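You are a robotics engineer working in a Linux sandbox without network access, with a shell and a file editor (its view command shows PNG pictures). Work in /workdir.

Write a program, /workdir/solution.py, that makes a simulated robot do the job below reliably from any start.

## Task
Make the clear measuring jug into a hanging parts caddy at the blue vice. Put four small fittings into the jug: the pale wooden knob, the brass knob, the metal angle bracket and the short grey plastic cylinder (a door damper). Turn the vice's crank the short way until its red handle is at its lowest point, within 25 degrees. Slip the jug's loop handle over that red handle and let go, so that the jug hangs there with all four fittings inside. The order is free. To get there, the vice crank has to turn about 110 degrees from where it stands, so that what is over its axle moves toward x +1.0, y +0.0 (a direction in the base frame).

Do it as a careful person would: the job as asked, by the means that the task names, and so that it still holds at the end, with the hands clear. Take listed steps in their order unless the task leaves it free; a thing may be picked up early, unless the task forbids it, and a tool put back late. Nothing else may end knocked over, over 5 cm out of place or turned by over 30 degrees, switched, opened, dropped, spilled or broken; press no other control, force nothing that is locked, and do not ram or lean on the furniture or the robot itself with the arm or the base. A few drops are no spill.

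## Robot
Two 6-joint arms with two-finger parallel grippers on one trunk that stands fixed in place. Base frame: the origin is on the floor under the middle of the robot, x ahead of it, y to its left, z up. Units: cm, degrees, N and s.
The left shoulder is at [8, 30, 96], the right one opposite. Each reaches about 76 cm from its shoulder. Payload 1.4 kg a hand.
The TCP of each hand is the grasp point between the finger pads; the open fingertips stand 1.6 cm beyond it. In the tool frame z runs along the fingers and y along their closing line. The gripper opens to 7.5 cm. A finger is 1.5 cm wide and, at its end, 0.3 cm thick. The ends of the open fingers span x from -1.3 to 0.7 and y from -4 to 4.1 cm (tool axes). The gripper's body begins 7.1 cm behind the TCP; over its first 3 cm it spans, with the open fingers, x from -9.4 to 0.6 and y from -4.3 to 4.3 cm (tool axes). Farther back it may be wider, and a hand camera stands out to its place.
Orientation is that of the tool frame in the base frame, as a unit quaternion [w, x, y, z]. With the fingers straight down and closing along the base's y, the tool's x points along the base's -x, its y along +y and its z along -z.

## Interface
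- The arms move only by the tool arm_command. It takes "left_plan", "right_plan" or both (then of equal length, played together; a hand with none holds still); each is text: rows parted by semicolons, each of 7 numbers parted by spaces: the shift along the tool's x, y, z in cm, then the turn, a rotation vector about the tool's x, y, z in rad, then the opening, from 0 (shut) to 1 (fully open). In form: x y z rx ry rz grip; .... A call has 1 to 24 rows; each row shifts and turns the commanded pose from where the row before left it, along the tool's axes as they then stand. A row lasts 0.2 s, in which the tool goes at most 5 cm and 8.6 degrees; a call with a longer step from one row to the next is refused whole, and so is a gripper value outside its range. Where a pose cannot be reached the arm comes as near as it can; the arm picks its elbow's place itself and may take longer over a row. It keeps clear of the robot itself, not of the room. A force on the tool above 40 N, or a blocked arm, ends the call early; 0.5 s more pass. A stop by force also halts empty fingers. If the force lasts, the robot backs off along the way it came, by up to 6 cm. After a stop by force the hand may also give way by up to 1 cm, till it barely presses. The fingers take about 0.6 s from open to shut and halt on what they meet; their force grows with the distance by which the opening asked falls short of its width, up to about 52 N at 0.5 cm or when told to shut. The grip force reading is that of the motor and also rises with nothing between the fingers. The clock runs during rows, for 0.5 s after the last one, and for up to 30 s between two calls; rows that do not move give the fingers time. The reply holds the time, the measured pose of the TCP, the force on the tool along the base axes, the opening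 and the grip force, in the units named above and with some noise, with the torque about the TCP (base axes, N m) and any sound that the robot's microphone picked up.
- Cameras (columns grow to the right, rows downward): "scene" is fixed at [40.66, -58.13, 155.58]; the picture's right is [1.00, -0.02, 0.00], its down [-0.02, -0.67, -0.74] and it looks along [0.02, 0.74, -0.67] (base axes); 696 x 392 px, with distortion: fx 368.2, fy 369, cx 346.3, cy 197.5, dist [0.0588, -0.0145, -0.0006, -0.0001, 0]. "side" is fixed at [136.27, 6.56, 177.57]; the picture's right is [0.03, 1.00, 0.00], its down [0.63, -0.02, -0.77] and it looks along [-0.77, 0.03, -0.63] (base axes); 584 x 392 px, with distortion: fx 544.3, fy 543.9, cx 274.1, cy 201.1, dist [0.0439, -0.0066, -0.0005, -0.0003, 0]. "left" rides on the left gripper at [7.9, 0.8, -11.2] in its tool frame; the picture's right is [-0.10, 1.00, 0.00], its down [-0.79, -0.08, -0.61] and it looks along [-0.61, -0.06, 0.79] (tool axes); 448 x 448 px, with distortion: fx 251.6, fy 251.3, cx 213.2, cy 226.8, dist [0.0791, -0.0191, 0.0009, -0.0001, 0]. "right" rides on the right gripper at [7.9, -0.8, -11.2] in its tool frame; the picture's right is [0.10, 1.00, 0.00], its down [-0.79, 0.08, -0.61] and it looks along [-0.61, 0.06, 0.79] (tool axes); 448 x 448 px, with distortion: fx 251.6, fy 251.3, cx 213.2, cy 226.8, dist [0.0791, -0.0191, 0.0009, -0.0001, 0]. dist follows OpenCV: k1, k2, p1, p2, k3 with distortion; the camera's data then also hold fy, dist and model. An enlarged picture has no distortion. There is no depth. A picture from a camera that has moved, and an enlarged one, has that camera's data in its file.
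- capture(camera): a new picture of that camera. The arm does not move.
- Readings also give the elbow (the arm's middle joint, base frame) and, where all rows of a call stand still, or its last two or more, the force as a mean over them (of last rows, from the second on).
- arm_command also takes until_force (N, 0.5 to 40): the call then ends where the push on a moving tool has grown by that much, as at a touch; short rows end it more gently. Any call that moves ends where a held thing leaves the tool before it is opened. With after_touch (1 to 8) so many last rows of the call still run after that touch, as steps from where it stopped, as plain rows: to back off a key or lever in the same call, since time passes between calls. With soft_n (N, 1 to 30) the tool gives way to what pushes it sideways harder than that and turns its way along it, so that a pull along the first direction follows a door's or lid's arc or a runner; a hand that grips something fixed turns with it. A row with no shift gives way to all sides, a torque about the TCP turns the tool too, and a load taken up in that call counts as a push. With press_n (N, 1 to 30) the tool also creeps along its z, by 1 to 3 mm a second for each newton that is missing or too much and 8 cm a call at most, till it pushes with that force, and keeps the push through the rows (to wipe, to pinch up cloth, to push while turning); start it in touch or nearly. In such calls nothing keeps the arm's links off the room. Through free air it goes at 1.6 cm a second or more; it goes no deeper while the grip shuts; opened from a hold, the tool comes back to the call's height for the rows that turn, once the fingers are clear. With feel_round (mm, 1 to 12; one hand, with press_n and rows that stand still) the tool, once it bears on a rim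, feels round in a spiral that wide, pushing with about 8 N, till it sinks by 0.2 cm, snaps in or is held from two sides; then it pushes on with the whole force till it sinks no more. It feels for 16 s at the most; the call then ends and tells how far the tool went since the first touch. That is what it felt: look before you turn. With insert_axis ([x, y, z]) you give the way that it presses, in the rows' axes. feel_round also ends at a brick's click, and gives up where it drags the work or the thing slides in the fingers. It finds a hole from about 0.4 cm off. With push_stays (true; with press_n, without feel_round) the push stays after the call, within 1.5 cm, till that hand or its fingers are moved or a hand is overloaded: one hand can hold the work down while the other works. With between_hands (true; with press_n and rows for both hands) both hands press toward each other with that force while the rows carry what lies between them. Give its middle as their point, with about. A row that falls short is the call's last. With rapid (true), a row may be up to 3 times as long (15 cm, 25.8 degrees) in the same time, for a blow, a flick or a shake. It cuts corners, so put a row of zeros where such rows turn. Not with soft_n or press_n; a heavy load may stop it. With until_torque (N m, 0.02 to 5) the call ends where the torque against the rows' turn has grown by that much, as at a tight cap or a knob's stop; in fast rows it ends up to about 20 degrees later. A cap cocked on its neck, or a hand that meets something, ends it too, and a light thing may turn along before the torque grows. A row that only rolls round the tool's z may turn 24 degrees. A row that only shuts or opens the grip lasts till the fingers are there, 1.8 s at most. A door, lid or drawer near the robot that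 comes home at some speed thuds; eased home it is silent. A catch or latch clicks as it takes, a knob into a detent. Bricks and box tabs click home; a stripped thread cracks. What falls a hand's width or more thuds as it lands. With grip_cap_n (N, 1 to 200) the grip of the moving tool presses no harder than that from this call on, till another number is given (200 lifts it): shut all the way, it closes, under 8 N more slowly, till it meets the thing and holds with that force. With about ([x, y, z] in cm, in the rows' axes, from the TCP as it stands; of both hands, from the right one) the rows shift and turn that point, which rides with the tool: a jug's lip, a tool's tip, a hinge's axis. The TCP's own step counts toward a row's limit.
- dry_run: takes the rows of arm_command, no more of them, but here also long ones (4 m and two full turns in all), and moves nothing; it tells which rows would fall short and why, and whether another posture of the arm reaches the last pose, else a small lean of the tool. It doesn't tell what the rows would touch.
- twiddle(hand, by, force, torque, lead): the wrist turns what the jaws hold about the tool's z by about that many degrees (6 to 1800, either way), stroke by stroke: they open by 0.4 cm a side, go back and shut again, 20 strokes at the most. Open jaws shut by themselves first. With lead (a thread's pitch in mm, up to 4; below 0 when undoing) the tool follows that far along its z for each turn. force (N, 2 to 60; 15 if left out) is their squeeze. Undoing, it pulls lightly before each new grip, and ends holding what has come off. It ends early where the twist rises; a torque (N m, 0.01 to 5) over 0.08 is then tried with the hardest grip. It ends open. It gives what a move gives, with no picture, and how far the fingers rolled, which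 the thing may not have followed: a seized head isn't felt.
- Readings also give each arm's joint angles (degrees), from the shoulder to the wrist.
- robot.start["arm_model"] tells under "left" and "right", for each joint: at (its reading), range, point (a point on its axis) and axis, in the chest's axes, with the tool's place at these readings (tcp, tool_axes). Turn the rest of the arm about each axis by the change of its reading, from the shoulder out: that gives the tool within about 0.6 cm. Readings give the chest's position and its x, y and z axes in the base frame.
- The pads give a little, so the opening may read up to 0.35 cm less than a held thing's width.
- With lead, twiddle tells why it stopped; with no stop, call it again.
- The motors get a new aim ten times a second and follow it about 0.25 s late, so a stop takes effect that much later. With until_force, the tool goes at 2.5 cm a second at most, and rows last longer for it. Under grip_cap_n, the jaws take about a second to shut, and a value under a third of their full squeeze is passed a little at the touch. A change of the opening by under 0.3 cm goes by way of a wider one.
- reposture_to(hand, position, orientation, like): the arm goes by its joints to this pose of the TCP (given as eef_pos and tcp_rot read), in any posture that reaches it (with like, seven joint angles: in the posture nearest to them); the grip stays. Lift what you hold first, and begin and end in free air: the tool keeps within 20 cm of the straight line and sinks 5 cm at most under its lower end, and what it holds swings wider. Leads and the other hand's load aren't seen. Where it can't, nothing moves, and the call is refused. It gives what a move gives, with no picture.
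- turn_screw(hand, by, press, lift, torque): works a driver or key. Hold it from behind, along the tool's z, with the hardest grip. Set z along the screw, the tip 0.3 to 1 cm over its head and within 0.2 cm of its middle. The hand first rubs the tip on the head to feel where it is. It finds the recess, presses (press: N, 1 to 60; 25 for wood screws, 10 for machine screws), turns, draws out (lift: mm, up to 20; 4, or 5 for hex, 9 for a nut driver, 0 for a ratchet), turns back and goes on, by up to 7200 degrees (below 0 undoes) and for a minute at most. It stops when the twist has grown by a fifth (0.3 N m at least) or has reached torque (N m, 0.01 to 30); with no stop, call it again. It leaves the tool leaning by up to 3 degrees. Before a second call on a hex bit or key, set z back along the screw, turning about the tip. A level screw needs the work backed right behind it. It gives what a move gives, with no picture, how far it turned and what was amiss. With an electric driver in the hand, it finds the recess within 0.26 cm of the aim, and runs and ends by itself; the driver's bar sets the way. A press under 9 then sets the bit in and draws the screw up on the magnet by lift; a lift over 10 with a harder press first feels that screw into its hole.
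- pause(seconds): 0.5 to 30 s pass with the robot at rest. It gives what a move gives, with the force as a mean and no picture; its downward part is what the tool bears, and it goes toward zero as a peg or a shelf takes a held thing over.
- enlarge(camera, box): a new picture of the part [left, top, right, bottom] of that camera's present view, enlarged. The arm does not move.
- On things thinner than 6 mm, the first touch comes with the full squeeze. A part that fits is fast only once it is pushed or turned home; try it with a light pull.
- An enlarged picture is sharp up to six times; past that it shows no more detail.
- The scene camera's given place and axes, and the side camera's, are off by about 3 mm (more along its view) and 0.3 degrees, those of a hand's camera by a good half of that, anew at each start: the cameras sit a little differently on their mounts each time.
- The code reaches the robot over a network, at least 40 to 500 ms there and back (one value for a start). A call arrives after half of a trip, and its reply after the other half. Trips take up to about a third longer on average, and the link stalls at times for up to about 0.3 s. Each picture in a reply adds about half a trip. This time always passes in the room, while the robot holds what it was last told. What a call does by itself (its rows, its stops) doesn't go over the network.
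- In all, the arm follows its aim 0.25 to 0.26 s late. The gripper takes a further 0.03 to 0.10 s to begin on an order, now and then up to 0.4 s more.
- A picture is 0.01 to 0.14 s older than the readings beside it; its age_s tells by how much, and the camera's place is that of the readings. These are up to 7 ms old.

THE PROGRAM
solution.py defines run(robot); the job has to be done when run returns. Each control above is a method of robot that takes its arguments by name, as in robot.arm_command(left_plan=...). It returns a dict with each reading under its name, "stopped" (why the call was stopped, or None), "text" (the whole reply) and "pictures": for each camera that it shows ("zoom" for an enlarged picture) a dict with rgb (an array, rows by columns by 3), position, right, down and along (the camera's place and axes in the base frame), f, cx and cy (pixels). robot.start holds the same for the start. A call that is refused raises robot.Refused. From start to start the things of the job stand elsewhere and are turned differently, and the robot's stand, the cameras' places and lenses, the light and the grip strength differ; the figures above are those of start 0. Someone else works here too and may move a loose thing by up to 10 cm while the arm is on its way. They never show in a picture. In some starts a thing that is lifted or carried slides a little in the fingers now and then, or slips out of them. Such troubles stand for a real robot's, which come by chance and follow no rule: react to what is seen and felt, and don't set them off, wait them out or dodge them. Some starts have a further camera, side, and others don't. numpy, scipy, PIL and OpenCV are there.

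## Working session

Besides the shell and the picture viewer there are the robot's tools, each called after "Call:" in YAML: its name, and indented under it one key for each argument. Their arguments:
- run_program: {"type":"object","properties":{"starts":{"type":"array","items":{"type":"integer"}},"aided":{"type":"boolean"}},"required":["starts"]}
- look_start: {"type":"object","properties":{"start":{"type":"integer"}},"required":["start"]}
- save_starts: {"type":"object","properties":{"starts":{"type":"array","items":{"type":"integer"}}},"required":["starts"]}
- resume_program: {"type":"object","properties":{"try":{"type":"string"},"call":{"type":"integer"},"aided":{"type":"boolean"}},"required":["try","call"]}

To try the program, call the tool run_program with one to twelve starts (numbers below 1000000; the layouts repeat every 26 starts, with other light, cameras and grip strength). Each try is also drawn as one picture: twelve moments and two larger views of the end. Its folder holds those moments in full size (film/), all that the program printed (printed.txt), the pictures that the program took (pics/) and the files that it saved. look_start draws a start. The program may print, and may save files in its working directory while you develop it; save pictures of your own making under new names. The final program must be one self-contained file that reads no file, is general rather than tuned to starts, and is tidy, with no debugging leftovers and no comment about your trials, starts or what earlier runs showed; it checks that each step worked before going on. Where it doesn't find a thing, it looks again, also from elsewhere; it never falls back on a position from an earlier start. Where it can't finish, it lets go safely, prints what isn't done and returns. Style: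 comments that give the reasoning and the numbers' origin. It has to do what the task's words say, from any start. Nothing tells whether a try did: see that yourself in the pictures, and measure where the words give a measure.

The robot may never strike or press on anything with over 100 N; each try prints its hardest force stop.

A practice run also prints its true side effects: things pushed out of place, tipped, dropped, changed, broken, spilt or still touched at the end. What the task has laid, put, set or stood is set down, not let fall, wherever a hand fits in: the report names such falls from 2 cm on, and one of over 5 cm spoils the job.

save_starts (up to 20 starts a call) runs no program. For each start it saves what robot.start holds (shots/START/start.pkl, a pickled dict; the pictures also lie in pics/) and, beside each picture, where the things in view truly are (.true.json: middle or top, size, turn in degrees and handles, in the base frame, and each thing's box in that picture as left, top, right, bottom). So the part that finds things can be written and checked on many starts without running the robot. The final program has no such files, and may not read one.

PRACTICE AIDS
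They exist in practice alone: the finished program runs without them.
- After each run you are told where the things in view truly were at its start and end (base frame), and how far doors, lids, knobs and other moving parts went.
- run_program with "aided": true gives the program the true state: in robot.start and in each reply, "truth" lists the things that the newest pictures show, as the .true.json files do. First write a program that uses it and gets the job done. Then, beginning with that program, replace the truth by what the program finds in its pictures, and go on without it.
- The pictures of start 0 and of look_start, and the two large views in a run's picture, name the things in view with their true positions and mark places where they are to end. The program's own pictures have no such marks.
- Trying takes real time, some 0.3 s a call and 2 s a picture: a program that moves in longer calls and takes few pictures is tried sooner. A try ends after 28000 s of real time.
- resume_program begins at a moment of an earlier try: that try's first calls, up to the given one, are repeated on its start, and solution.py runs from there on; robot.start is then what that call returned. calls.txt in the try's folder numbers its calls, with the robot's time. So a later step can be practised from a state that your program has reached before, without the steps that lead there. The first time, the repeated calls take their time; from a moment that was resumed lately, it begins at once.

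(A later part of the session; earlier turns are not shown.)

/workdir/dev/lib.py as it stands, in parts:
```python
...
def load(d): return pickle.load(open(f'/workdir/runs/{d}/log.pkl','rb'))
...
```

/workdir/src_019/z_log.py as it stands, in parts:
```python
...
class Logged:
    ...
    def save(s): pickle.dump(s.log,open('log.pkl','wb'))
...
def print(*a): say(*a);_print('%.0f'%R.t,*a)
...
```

View /workdir/runs/021_start108/film.png

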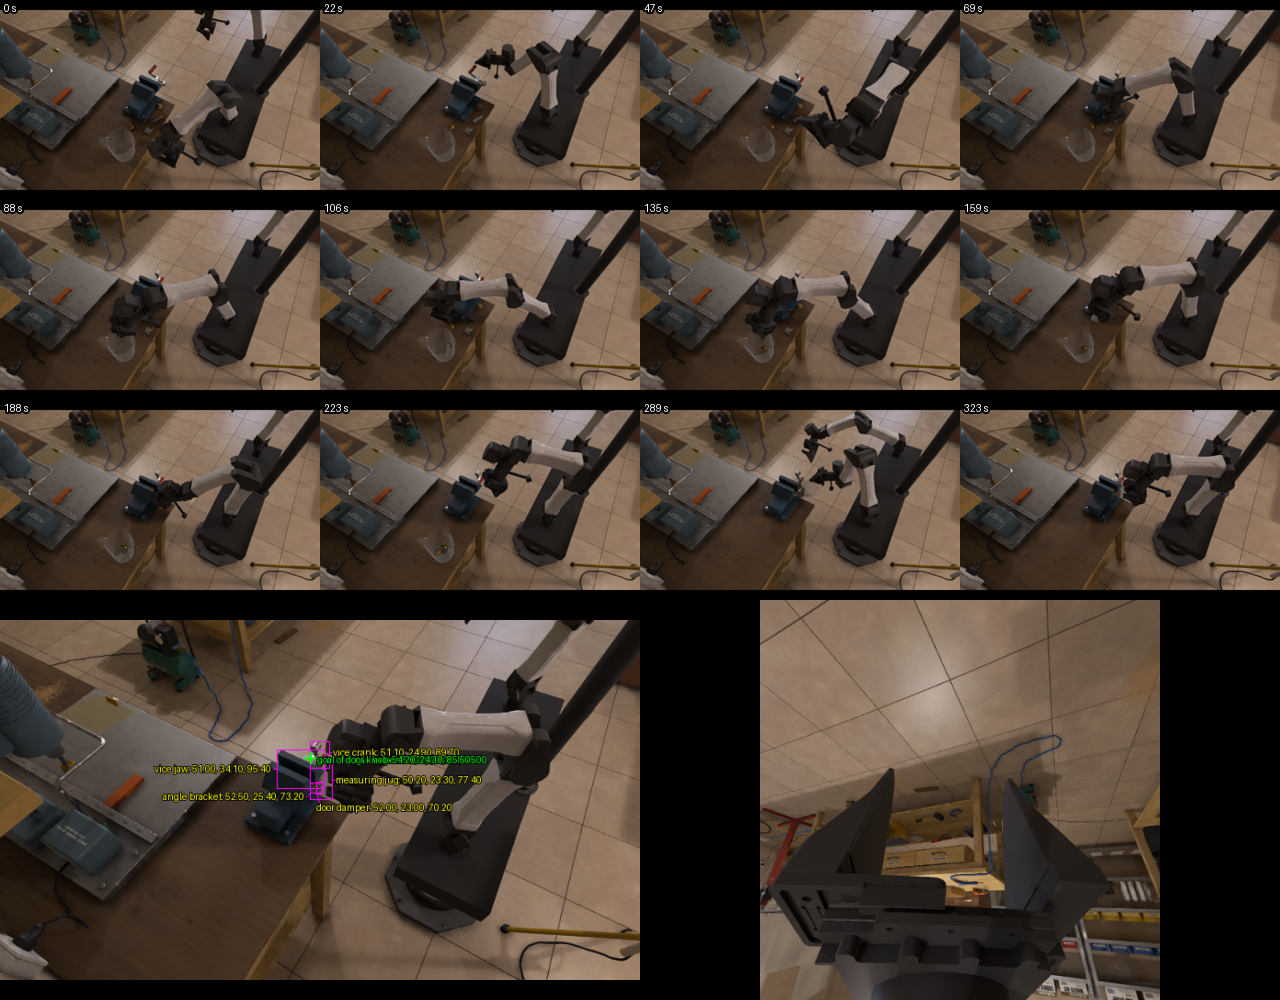

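View /workdir/runs/022_start120/film.png

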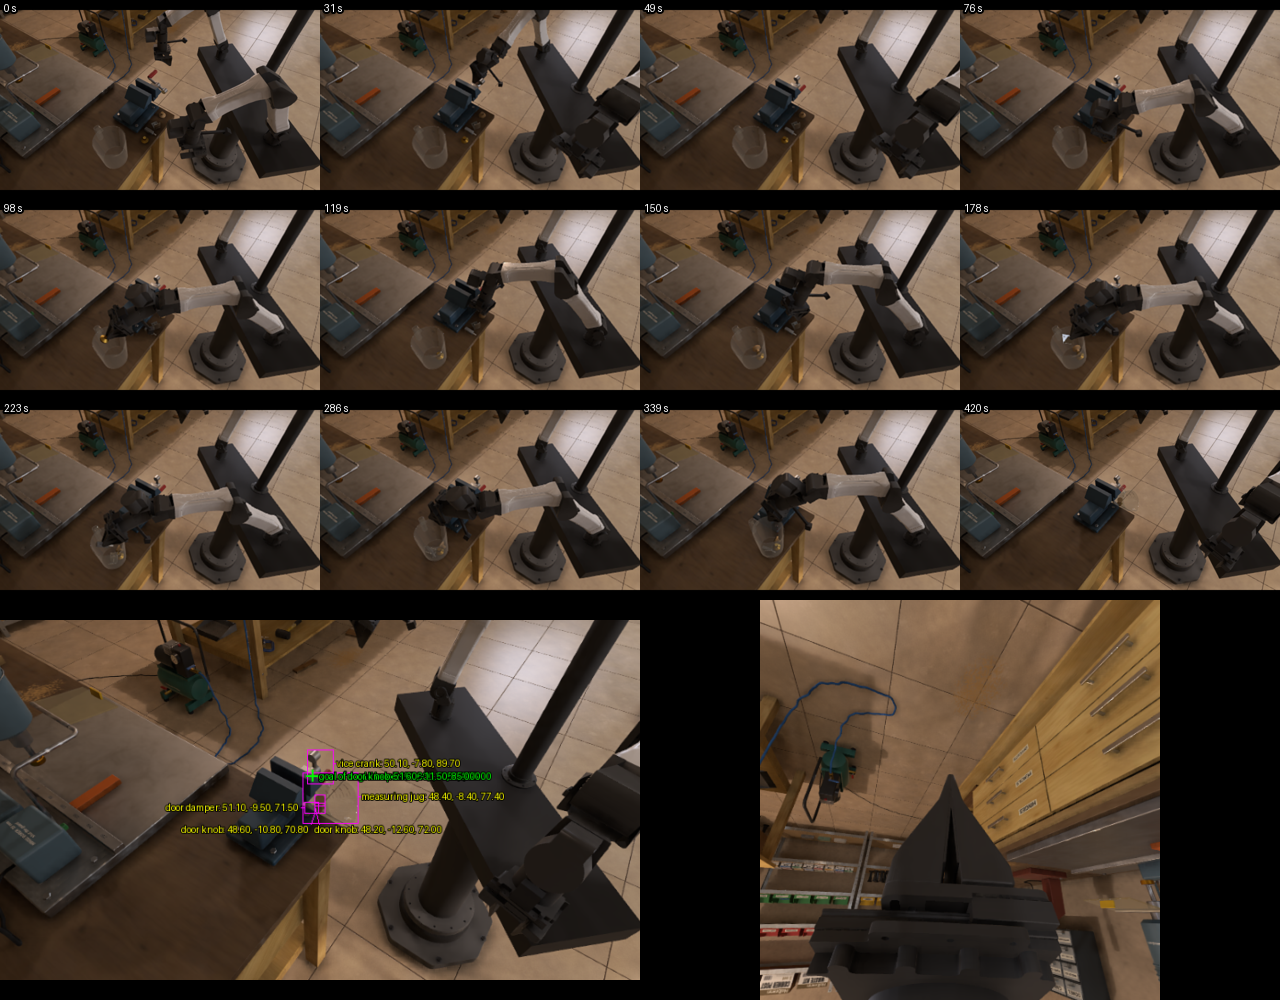

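```bash
cd /workdir && ls runs/022_start120/pics | grep png | tr '\n' ' '; echo; ls runs/021_start108/pics | grep png | tr '\n' ' '; echo; tail -14 runs/021_start108/calls.txt; cat runs/021_start108/printed.txt; grep -c . runs/022_start120/calls.txt; cmp solution.py runs/022_start120/solution.py && echo same
```

```text
000_left.png 000_right.png 000_scene.png 000_side.png 001_zoom.png 002_zoom.png 010_zoom.png 027_zoom.png 033_zoom.png 036_zoom.png 041_zoom.png 059_zoom.png 075_zoom.png 089_zoom.png 103_zoom.png 116_zoom.png 131_zoom.png 148_zoom.png 161_zoom.png 166_zoom.png 172_zoom.png 187_zoom.png 191_zoom.png 218_zoom.png 221_zoom.png 241_zoom.png 242_zoom.png 243_zoom.png 254_zoom.png 255_zoom.png 256_zoom.png 265_zoom.png 266_zoom.png 267_zoom.png 
000_left.png 000_right.png 000_scene.png 000_side.png 001_zoom.png 002_zoom.png 010_zoom.png 025_zoom.png 029_zoom.png 033_zoom.png 037_zoom.png 053_zoom.png 069_zoom.png 080_zoom.png 093_zoom.png 108_zoom.png 119_zoom.png 133_zoom.png 144_zoom.png 148_zoom.png 151_zoom.png 170_zoom.png 171_zoom.png 172_zoom.png 182_zoom.png 183_zoom.png 184_zoom.png 193_zoom.png 194_zoom.png 195_zoom.png 
153 297.2 s arm_command
154 299.1 s arm_command
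155 300.5 s arm_command
156 303.1 s arm_command
157 305.7 s pause
158 306.6 s arm_command
159 306.7 s enlarge
160 307.5 s enlarge
161 307.7 s enlarge
162 315.2 s arm_command
163 316.0 s arm_command
164 318.4 s arm_command
165 320.4 s arm_command
166 322.9 s arm_command
Done.
231
same
```

```bash
cd /workdir && python3 - <<'E'
from PIL import Image
import json
W=Image.new('RGB',(3*600,2*600))
for k,n in enumerate(['161','172','187','191','218','221']):
    i=Image.open(f'runs/022_start120/pics/{n}_zoom.png').convert('RGB');W.paste(i.resize((600,600)),(k%3*600,k//3*600))
    j=json.load(open(f'runs/022_start120/pics/{n}_zoom.json'));print(n,j.get('position'))
W.save('/tmp/j120.png')
E
```

```text
161 [54.33, 26.02, 115.72]
172 [62.37, 30.83, 100.08]
187 [48.22, 29.44, 131.0]
191 [61.41, 26.54, 100.31]
218 [51.52, 35.44, 130.43]
221 [53.74, 25.47, 105.74]
```

View /tmp/j120.png

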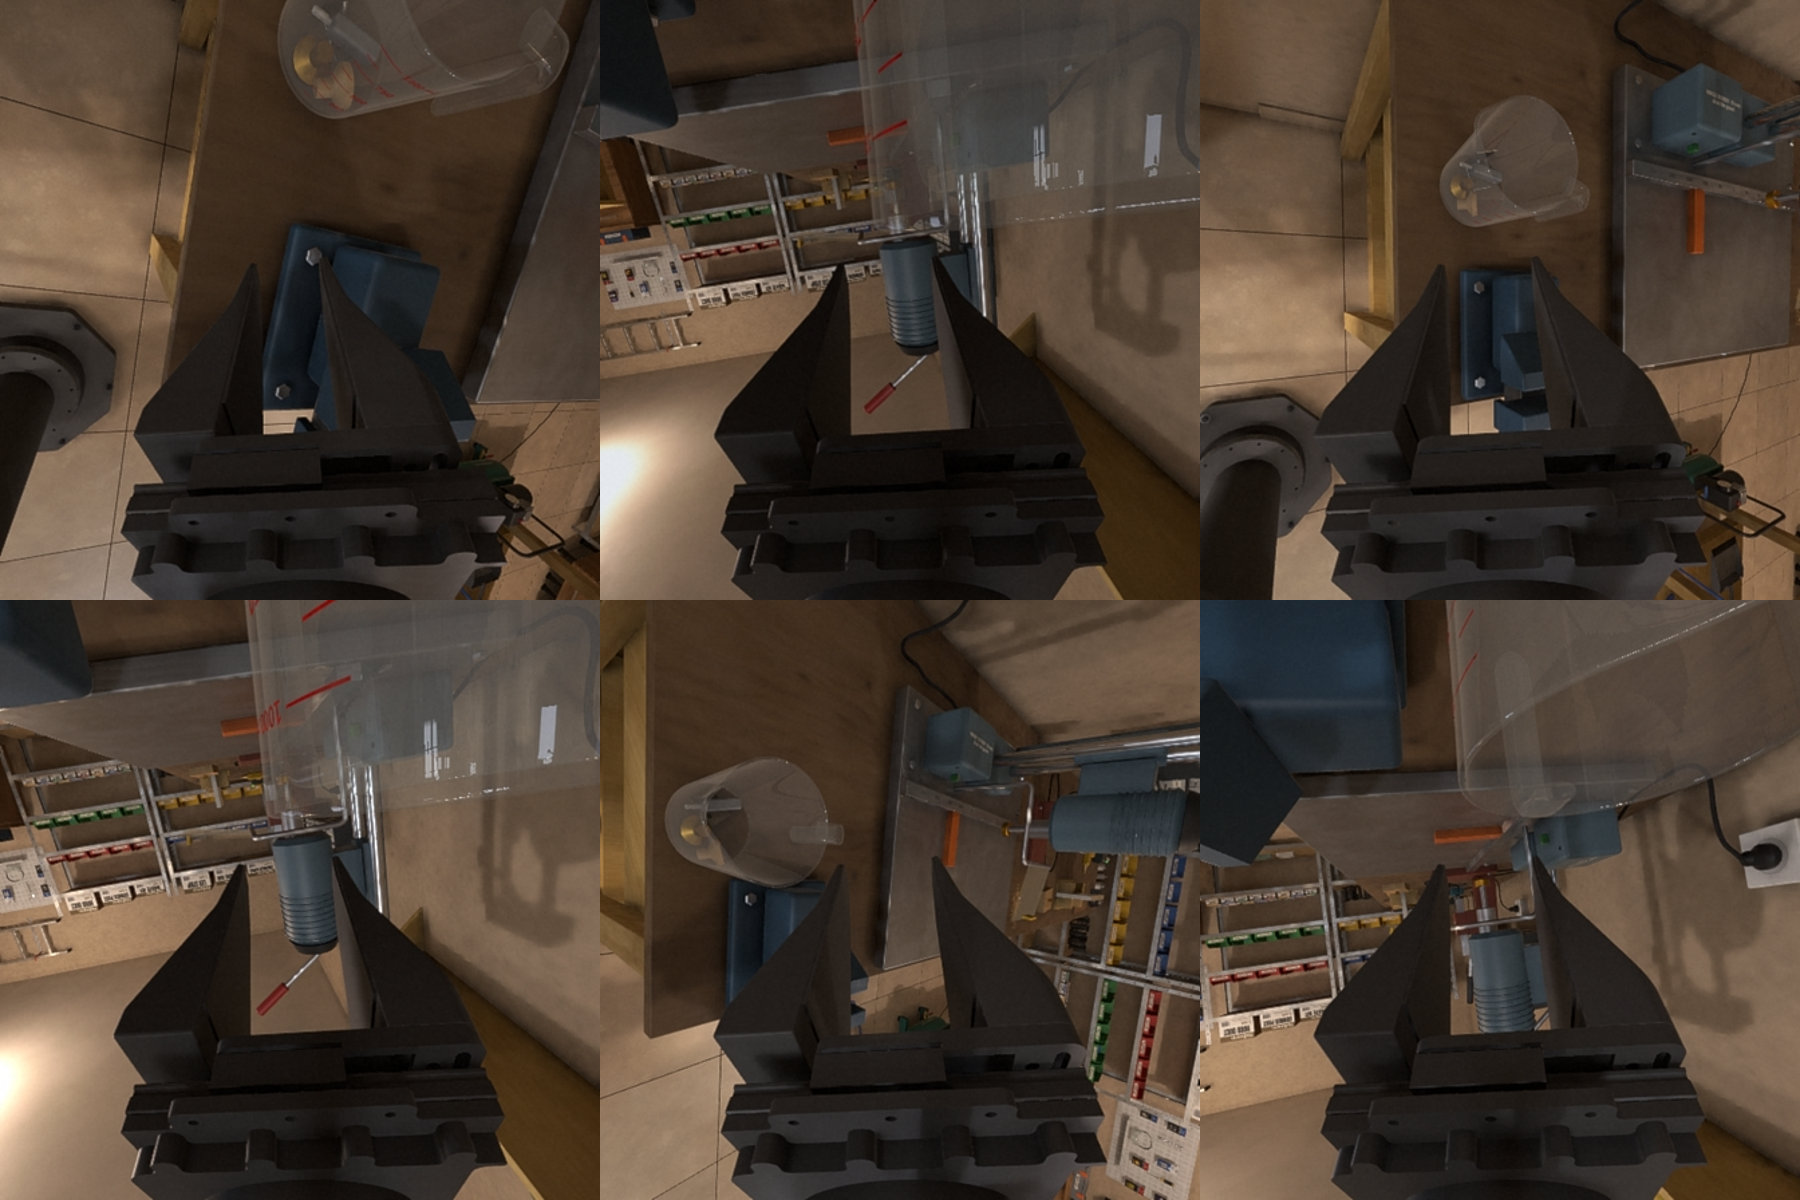

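Call:
run_program:
  starts: [124,125,1000,2001,3002,4003,5004,6005,7006,8007,9008,10009]
  aided: false

```text
start 124: the program ran to its end; ended at 365 s after 191 calls; force stops 0; side effects: none; picture: runs/023_start124/film.png
truly, at the start (base frame, cm): door knob middle [50.7, 10.8, 87.3], turned 165.0 degrees; measuring jug middle [62.9, 43.3, 93.2], turned 11.0 degrees; angle bracket middle [48.4, 18.9, 88.0], turned -125.0 degrees; door damper middle [51.6, 23.9, 86.7], turned -180.0 degrees; door knob middle [57.1, 30.7, 87.3], turned -117.0 degrees; vice crank middle [62.4, -5.1, 91.7], turned to 70.0 degrees (shut -900.0, open 1350.0); vice jaw middle [61.0, 3.9, 95.4], slid to 0.16 (shut -2.0, open 3.0)
truly, at the end (base frame, cm): door knob middle [64.5, -10.1, 73.0], turned -69.0 degrees; measuring jug middle [60.8, -6.9, 77.4], turned 0.0 degrees; angle bracket middle [63.5, -7.0, 73.1], turned -140.0 degrees; door damper middle [63.5, -7.9, 71.5], turned -126.0 degrees; door knob middle [62.0, -6.0, 70.1], turned -29.0 degrees; vice crank middle [61.1, -5.1, 89.7], turned to 174.6 degrees (shut -900.0, open 1350.0)
truly, parts that move: vice crank turns from -900 (shut) to 1350 (open) degrees: 70 at the start, 70 to 175.3 on the way, 174.6 at the end; vice jaw slides from -20 (shut) to 30 (open) mm: 1.6 at the start, 1.6 to 3.9 on the way, 3.9 at the end; handle drawer slides from 0 (shut) to 400 (open) mm: 0 at the start, 0 to 0 on the way, 0 at the end; borer switch slides from 0 (shut) to 14 (open) mm: 0 at the start, 0 to 0 on the way, 0 at the end; edging drawer slides from 0 (shut) to 400 (open) mm: 0 at the start, 0 to 0 on the way, 0 at the end
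Done.

start 125: the program ran to its end; ended at 425 s after 226 calls; force stops 0; side effects: none; picture: runs/023_start125/film.png
truly, at the start (base frame, cm): door knob middle [50.2, 10.6, 87.3], turned -179.0 degrees; measuring jug middle [61.1, 40.3, 93.2], turned -153.0 degrees; angle bracket middle [49.6, 15.3, 88.0], turned 5.0 degrees; door damper middle [52.5, 22.2, 86.7], turned -91.0 degrees; door knob middle [57.2, 27.3, 87.3], turned 60.0 degrees; vice crank middle [62.4, -5.1, 91.7], turned to 70.0 degrees (shut -900.0, open 1350.0); vice jaw middle [61.0, 3.9, 95.4], slid to 0.16 (shut -2.0, open 3.0)
truly, at the end (base frame, cm): door knob middle [64.0, -4.3, 72.0], turned 34.0 degrees; measuring jug middle [61.1, -6.9, 77.4], turned 1.0 degrees; angle bracket middle [62.6, -9.4, 70.7], turned 173.0 degrees; door damper middle [64.9, -8.5, 72.5], turned 88.0 degrees; door knob middle [62.2, -6.0, 70.6], turned -122.0 degrees; vice crank middle [61.2, -5.1, 89.7], turned to 172.6 degrees (shut -900.0, open 1350.0)
truly, parts that move: vice crank turns from -900 (shut) to 1350 (open) degrees: 70 at the start, 70 to 172.8 on the way, 172.6 at the end; vice jaw slides from -20 (shut) to 30 (open) mm: 1.6 at the start, 1.6 to 3.8 on the way, 3.8 at the end; handle drawer slides from 0 (shut) to 400 (open) mm: 0 at the start, 0 to 0 on the way, 0 at the end; edging drawer slides from 0 (shut) to 400 (open) mm: 0 at the start, 0 to 0 on the way, 0 at the end; borer switch slides from 0 (shut) to 14 (open) mm: 0 at the start, 0 to 0 on the way, 0 at the end
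Done.

start 1000: the program ran to its end; ended at 370 s after 200 calls; force stops 0; side effects: none; picture: runs/023_start1000/film.png
truly, at the start (base frame, cm): door knob middle [50.2, 7.5, 87.3], turned -64.0 degrees; measuring jug middle [60.8, 34.7, 93.2], turned -64.0 degrees; angle bracket middle [48.2, 16.2, 88.0], turned -48.0 degrees; door damper middle [48.9, 21.3, 86.7], turned -180.0 degrees; door knob middle [47.7, 26.9, 87.3], turned -42.0 degrees; vice crank middle [62.4, -5.1, 91.7], turned to 70.0 degrees (shut -900.0, open 1350.0); vice jaw middle [61.0, 3.9, 95.4], slid to 0.16 (shut -2.0, open 3.0)
truly, at the end (base frame, cm): door knob middle [62.7, -8.2, 71.5], turned -119.0 degrees; measuring jug middle [60.4, -7.2, 77.4], turned 4.0 degrees; angle bracket middle [63.5, -8.5, 71.3], turned 43.0 degrees; door damper middle [64.9, -6.5, 73.7], turned -68.0 degrees; door knob middle [62.6, -4.6, 71.2], turned -44.0 degrees; vice crank middle [61.1, -5.1, 89.7], turned to 177.7 degrees (shut -900.0, open 1350.0)
truly, parts that move: vice crank turns from -900 (shut) to 1350 (open) degrees: 70 at the start, 70 to 178.4 on the way, 177.7 at the end; vice jaw slides from -20 (shut) to 30 (open) mm: 1.6 at the start, 1.6 to 4 on the way, 3.9 at the end; handle drawer slides from 0 (shut) to 400 (open) mm: 0 at the start, 0 to 0 on the way, 0 at the end; borer switch slides from 0 (shut) to 14 (open) mm: 0 at the start, 0 to 0 on the way, 0 at the end
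Done.

start 2001: the program ran to its end; ended at 345 s after 190 calls; force stops 0; side effects: none; picture: runs/023_start2001/film.png
truly, at the start (base frame, cm): door knob middle [50.1, 7.0, 87.3], turned 17.0 degrees; measuring jug middle [66.5, 29.1, 93.2], turned -10.0 degrees; angle bracket middle [49.0, 15.3, 88.0], turned 90.0 degrees; door damper middle [47.3, 20.4, 86.7], turned -168.0 degrees; door knob middle [48.5, 25.3, 87.3], turned 90.0 degrees; vice crank middle [62.4, -5.1, 91.7], turned to 70.0 degrees (shut -900.0, open 1350.0); vice jaw middle [61.0, 3.9, 95.4], slid to 0.16 (shut -2.0, open 3.0)
truly, at the end (base frame, cm): door knob middle [63.7, -6.0, 74.1], turned 48.0 degrees; measuring jug middle [60.2, -7.2, 77.4], turned 0.0 degrees; angle bracket middle [62.4, -9.8, 74.2], turned -53.0 degrees; door damper middle [63.2, -6.3, 72.0], turned -101.0 degrees; door knob middle [61.4, -6.7, 70.4], turned 113.0 degrees; vice crank middle [61.1, -5.1, 89.7], turned to 177.1 degrees (shut -900.0, open 1350.0)
truly, parts that move: vice crank turns from -900 (shut) to 1350 (open) degrees: 70 at the start, 70 to 177.1 on the way, 177.1 at the end; vice jaw slides from -20 (shut) to 30 (open) mm: 1.6 at the start, 1.6 to 3.9 on the way, 3.9 at the end; handle drawer slides from 0 (shut) to 400 (open) mm: 0 at the start, 0 to 0 on the way, 0 at the end; borer switch slides from 0 (shut) to 14 (open) mm: 0 at the start, 0 to 0 on the way, 0 at the end
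Done.

start 3002: the program ran to its end; ended at 499 s after 261 calls; force stops 0; side effects: none; picture: runs/023_start3002/film.png
truly, at the start (base frame, cm): door knob middle [50.2, 7.5, 87.3], turned -64.0 degrees; measuring jug middle [60.8, 34.7, 93.2], turned -64.0 degrees; angle bracket middle [48.2, 16.2, 88.0], turned -48.0 degrees; door damper middle [48.9, 21.3, 86.7], turned -180.0 degrees; door knob middle [47.7, 26.9, 87.3], turned -42.0 degrees; vice crank middle [62.4, -5.1, 91.7], turned to 70.0 degrees (shut -900.0, open 1350.0); vice jaw middle [61.0, 3.9, 95.4], slid to 0.16 (shut -2.0, open 3.0)
truly, at the end (base frame, cm): door knob middle [63.0, -3.7, 71.9], turned 126.0 degrees; measuring jug middle [60.3, -6.7, 77.4], turned -3.0 degrees; angle bracket middle [63.3, -9.0, 73.4], turned -19.0 degrees; door damper middle [63.1, -6.1, 71.3], turned -22.0 degrees; door knob middle [61.5, -7.8, 70.7], turned 126.0 degrees; vice crank middle [61.0, -5.1, 89.7], turned to 181.0 degrees (shut -900.0, open 1350.0)
truly, parts that move: vice crank turns from -900 (shut) to 1350 (open) degrees: 70 at the start, 70 to 181.2 on the way, 181 at the end; vice jaw slides from -20 (shut) to 30 (open) mm: 1.6 at the start, 1.6 to 4 on the way, 4 at the end; handle drawer slides from 0 (shut) to 400 (open) mm: 0 at the start, 0 to 0 on the way, 0 at the end; borer switch slides from 0 (shut) to 14 (open) mm: 0 at the start, 0 to 0 on the way, 0 at the end
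Trouble: the jug cannot be hung as it sits in the fingers
Done.

start 4003: the program ran to its end; ended at 422 s after 198 calls; force stops 0; side effects: none; picture: runs/023_start4003/film.png
truly, at the start (base frame, cm): door knob middle [50.1, 7.0, 87.3], turned 17.0 degrees; measuring jug middle [66.5, 29.1, 93.2], turned -10.0 degrees; angle bracket middle [49.0, 15.3, 88.0], turned 90.0 degrees; door damper middle [47.3, 20.4, 86.7], turned -168.0 degrees; door knob middle [48.5, 25.3, 87.3], turned 90.0 degrees; vice crank middle [62.4, -5.1, 91.7], turned to 70.0 degrees (shut -900.0, open 1350.0); vice jaw middle [61.0, 3.9, 95.4], slid to 0.16 (shut -2.0, open 3.0)
truly, at the end (base frame, cm): door knob middle [62.1, -4.0, 71.8], turned 22.0 degrees; measuring jug middle [60.6, -7.1, 77.4], turned 0.0 degrees; angle bracket middle [64.6, -8.6, 71.7], turned -67.0 degrees; door damper middle [63.7, -8.3, 71.7], turned 111.0 degrees; door knob middle [61.3, -7.2, 70.8], turned -176.0 degrees; vice crank middle [61.1, -5.1, 89.7], turned to 175.7 degrees (shut -900.0, open 1350.0)
truly, parts that move: vice crank turns from -900 (shut) to 1350 (open) degrees: 70 at the start, 70 to 179.9 on the way, 175.7 at the end; vice jaw slides from -20 (shut) to 30 (open) mm: 1.6 at the start, 1.6 to 4 on the way, 3.9 at the end; handle drawer slides from 0 (shut) to 400 (open) mm: 0 at the start, 0 to 0 on the way, 0 at the end; borer switch slides from 0 (shut) to 14 (open) mm: 0 at the start, 0 to 0 on the way, 0 at the end
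Done.

start 5004: the program ran to its end; ended at 394 s after 214 calls; force stops 0; side effects: none; picture: runs/023_start5004/film.png
truly, at the start (base frame, cm): door knob middle [50.2, 7.5, 87.3], turned -64.0 degrees; measuring jug middle [60.8, 34.7, 93.2], turned -64.0 degrees; angle bracket middle [48.2, 16.2, 88.0], turned -48.0 degrees; door damper middle [48.9, 21.3, 86.7], turned -180.0 degrees; door knob middle [47.7, 26.9, 87.3], turned -42.0 degrees; vice crank middle [62.4, -5.1, 91.7], turned to 70.0 degrees (shut -900.0, open 1350.0); vice jaw middle [61.0, 3.9, 95.4], slid to 0.16 (shut -2.0, open 3.0)
truly, at the end (base frame, cm): door knob middle [64.1, -10.7, 73.6], turned -58.0 degrees; measuring jug middle [60.5, -7.2, 77.4], turned 1.0 degrees; angle bracket middle [62.0, -8.1, 71.6], turned 179.0 degrees; door damper middle [65.2, -7.1, 73.4], turned -60.0 degrees; door knob middle [62.6, -5.1, 71.1], turned -45.0 degrees; vice crank middle [61.1, -5.1, 89.7], turned to 177.4 degrees (shut -900.0, open 1350.0)
truly, parts that move: vice crank turns from -900 (shut) to 1350 (open) degrees: 70 at the start, 70 to 177.6 on the way, 177.4 at the end; vice jaw slides from -20 (shut) to 30 (open) mm: 1.6 at the start, 1.6 to 3.9 on the way, 3.9 at the end; handle drawer slides from 0 (shut) to 400 (open) mm: 0 at the start, 0 to 0 on the way, 0 at the end; borer switch slides from 0 (shut) to 14 (open) mm: 0 at the start, 0 to 0 on the way, 0 at the end
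Done.

start 6005: the program ran to its end; ended at 341 s after 187 calls; force stops 0; side effects: none; picture: runs/023_start6005/film.png
truly, at the start (base frame, cm): door knob middle [50.1, 7.0, 87.3], turned 17.0 degrees; measuring jug middle [66.5, 29.1, 93.2], turned -10.0 degrees; angle bracket middle [49.0, 15.3, 88.0], turned 90.0 degrees; door damper middle [47.3, 20.4, 86.7], turned -168.0 degrees; door knob middle [48.5, 25.3, 87.3], turned 90.0 degrees; vice crank middle [62.4, -5.1, 91.7], turned to 70.0 degrees (shut -900.0, open 1350.0); vice jaw middle [61.0, 3.9, 95.4], slid to 0.16 (shut -2.0, open 3.0)
truly, at the end (base frame, cm): door knob middle [62.4, -4.3, 71.5], turned 69.0 degrees; measuring jug middle [60.6, -6.8, 77.4], turned 0.0 degrees; angle bracket middle [60.9, -8.1, 70.9], turned 158.0 degrees; door damper middle [64.1, -8.1, 71.8], turned -102.0 degrees; door knob middle [62.1, -7.0, 70.4], turned 130.0 degrees; vice crank middle [61.1, -5.1, 89.7], turned to 177.7 degrees (shut -900.0, open 1350.0)
truly, parts that move: vice crank turns from -900 (shut) to 1350 (open) degrees: 70 at the start, 70 to 178 on the way, 177.7 at the end; vice jaw slides from -20 (shut) to 30 (open) mm: 1.6 at the start, 1.6 to 4 on the way, 3.9 at the end; handle drawer slides from 0 (shut) to 400 (open) mm: 0 at the start, 0 to 0 on the way, 0 at the end; borer switch slides from 0 (shut) to 14 (open) mm: 0 at the start, 0 to 0 on the way, 0 at the end
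Done.

start 7006: the program ran to its end; ended at 387 s after 204 calls; force stops 0; side effects: none; picture: runs/023_start7006/film.png
truly, at the start (base frame, cm): door knob middle [50.2, 7.5, 87.3], turned -64.0 degrees; measuring jug middle [60.8, 34.7, 93.2], turned -64.0 degrees; angle bracket middle [48.2, 16.2, 88.0], turned -48.0 degrees; door damper middle [48.9, 21.3, 86.7], turned -180.0 degrees; door knob middle [47.7, 26.9, 87.3], turned -42.0 degrees; vice crank middle [62.4, -5.1, 91.7], turned to 70.0 degrees (shut -900.0, open 1350.0); vice jaw middle [61.0, 3.9, 95.4], slid to 0.16 (shut -2.0, open 3.0)
truly, at the end (base frame, cm): door knob middle [62.1, -8.5, 70.9], turned 126.0 degrees; measuring jug middle [60.8, -7.0, 77.4], turned 0.0 degrees; angle bracket middle [64.8, -8.6, 71.8], turned -60.0 degrees; door damper middle [59.5, -7.3, 71.3], turned -158.0 degrees; door knob middle [62.6, -5.4, 70.8], turned 98.0 degrees; vice crank middle [61.1, -5.1, 89.7], turned to 175.8 degrees (shut -900.0, open 1350.0)
truly, parts that move: vice crank turns from -900 (shut) to 1350 (open) degrees: 70 at the start, 70 to 175.8 on the way, 175.8 at the end; vice jaw slides from -20 (shut) to 30 (open) mm: 1.6 at the start, 1.6 to 3.9 on the way, 3.9 at the end; handle drawer slides from 0 (shut) to 400 (open) mm: 0 at the start, 0 to 0 on the way, 0 at the end; borer switch slides from 0 (shut) to 14 (open) mm: 0 at the start, 0 to 0 on the way, 0 at the end
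Trouble: the first knob is not where it was
Done.

start 8007: the program ran to its end; ended at 386 s after 190 calls; force stops 0; side effects: none; picture: runs/023_start8007/film.png
truly, at the start (base frame, cm): door knob middle [50.1, 7.0, 87.3], turned 17.0 degrees; measuring jug middle [66.5, 29.1, 93.2], turned -10.0 degrees; angle bracket middle [49.0, 15.3, 88.0], turned 90.0 degrees; door damper middle [47.3, 20.4, 86.7], turned -168.0 degrees; door knob middle [48.5, 25.3, 87.3], turned 90.0 degrees; vice crank middle [62.4, -5.1, 91.7], turned to 70.0 degrees (shut -900.0, open 1350.0); vice jaw middle [61.0, 3.9, 95.4], slid to 0.16 (shut -2.0, open 3.0)
truly, at the end (base frame, cm): door knob middle [61.5, -5.3, 70.6], turned -9.0 degrees; measuring jug middle [60.2, -7.0, 77.4], turned -7.0 degrees; angle bracket middle [61.9, -5.4, 71.8], turned -129.0 degrees; door damper middle [61.9, -9.2, 70.7], turned -66.0 degrees; door knob middle [63.2, -8.3, 72.7], turned 139.0 degrees; vice crank middle [61.1, -5.1, 89.7], turned to 175.8 degrees (shut -900.0, open 1350.0)
truly, parts that move: vice crank turns from -900 (shut) to 1350 (open) degrees: 70 at the start, 70 to 176.5 on the way, 175.8 at the end; vice jaw slides from -20 (shut) to 30 (open) mm: 1.6 at the start, 1.6 to 3.9 on the way, 3.9 at the end; handle drawer slides from 0 (shut) to 400 (open) mm: 0 at the start, 0 to 0 on the way, 0 at the end; borer switch slides from 0 (shut) to 14 (open) mm: 0 at the start, 0 to 0 on the way, 0 at the end
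Done.

start 9008: the program ran to its end; ended at 420 s after 215 calls; force stops 0; side effects: none; picture: runs/023_start9008/film.png
truly, at the start (base frame, cm): door knob middle [50.2, 7.5, 87.3], turned -64.0 degrees; measuring jug middle [60.8, 34.7, 93.2], turned -64.0 degrees; angle bracket middle [48.2, 16.2, 88.0], turned -48.0 degrees; door damper middle [48.9, 21.3, 86.7], turned -180.0 degrees; door knob middle [47.7, 26.9, 87.3], turned -42.0 degrees; vice crank middle [62.4, -5.1, 91.7], turned to 70.0 degrees (shut -900.0, open 1350.0); vice jaw middle [61.0, 3.9, 95.4], slid to 0.16 (shut -2.0, open 3.0)
truly, at the end (base frame, cm): door knob middle [62.9, -9.8, 71.6], turned -135.0 degrees; measuring jug middle [60.3, -6.7, 77.4], turned -1.0 degrees; angle bracket middle [63.5, -6.6, 73.6], turned -12.0 degrees; door damper middle [64.1, -7.9, 72.8], turned 97.0 degrees; door knob middle [61.6, -6.7, 70.0], turned 174.0 degrees; vice crank middle [61.0, -5.1, 89.7], turned to 180.3 degrees (shut -900.0, open 1350.0)
truly, parts that move: vice crank turns from -900 (shut) to 1350 (open) degrees: 70 at the start, 70 to 180.3 on the way, 180.3 at the end; vice jaw slides from -20 (shut) to 30 (open) mm: 1.6 at the start, 1.6 to 4 on the way, 4 at the end; handle drawer slides from 0 (shut) to 400 (open) mm: 0 at the start, 0 to 0 on the way, 0 at the end; borer switch slides from 0 (shut) to 14 (open) mm: 0 at the start, 0 to 0 on the way, 0 at the end
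Done.

start 10009: the program ran to its end; ended at 431 s after 196 calls; force stops 0; side effects: none; picture: runs/023_start10009/film.png
truly, at the start (base frame, cm): door knob middle [50.1, 7.0, 87.3], turned 17.0 degrees; measuring jug middle [66.5, 29.1, 93.2], turned -10.0 degrees; angle bracket middle [49.0, 15.3, 88.0], turned 90.0 degrees; door damper middle [47.3, 20.4, 86.7], turned -168.0 degrees; door knob middle [48.5, 25.3, 87.3], turned 90.0 degrees; vice crank middle [62.4, -5.1, 91.7], turned to 70.0 degrees (shut -900.0, open 1350.0); vice jaw middle [61.0, 3.9, 95.4], slid to 0.16 (shut -2.0, open 3.0)
truly, at the end (base frame, cm): door knob middle [59.7, -6.5, 71.1], turned 93.0 degrees; measuring jug middle [60.5, -6.7, 77.4], turned -1.0 degrees; angle bracket middle [63.2, -6.6, 73.9], turned 108.0 degrees; door damper middle [62.8, -4.5, 70.8], turned -118.0 degrees; door knob middle [62.8, -8.4, 71.1], turned -79.0 degrees; vice crank middle [61.1, -5.1, 89.7], turned to 177.7 degrees (shut -900.0, open 1350.0)
truly, parts that move: vice crank turns from -900 (shut) to 1350 (open) degrees: 70 at the start, 70 to 178.1 on the way, 177.7 at the end; vice jaw slides from -20 (shut) to 30 (open) mm: 1.6 at the start, 1.6 to 4 on the way, 3.9 at the end; handle drawer slides from 0 (shut) to 400 (open) mm: 0 at the start, 0 to 0 on the way, 0 at the end; borer switch slides from 0 (shut) to 14 (open) mm: 0 at the start, 0 to 0 on the way, 0 at the end
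Done.
```

```bash
cd /workdir && for d in 021_start100 022_start120 023_start10009; do cmp solution.py runs/$d/solution.py && echo "$d same"; done; python3 -c "print([s%26 for s in (1000,2001,3002,4003,5004,6005,7006,8007,9008,10009)]);print([s%26 for s in (263,264,266,268,269,271,273,275,276,278,281,283)])"; grep -H Trouble runs/02[123]_start*/printed.txt
```

```text
021_start100 same
022_start120 same
023_start10009 same
[12, 25, 12, 25, 12, 25, 12, 25, 12, 25]
[3, 4, 6, 8, 9, 11, 13, 15, 16, 18, 21, 23]
runs/021_start100/printed.txt:Trouble: the bracket is not where it was
runs/021_start105/printed.txt:Trouble: the second knob is not where it was
runs/021_start109/printed.txt:Trouble: the damper is not where it was
runs/022_start120/printed.txt:Trouble: the fingers do not hold the jug
runs/023_start3002/printed.txt:Trouble: the jug cannot be hung as it sits in the fingers
runs/023_start7006/printed.txt:Trouble: the first knob is not where it was
```

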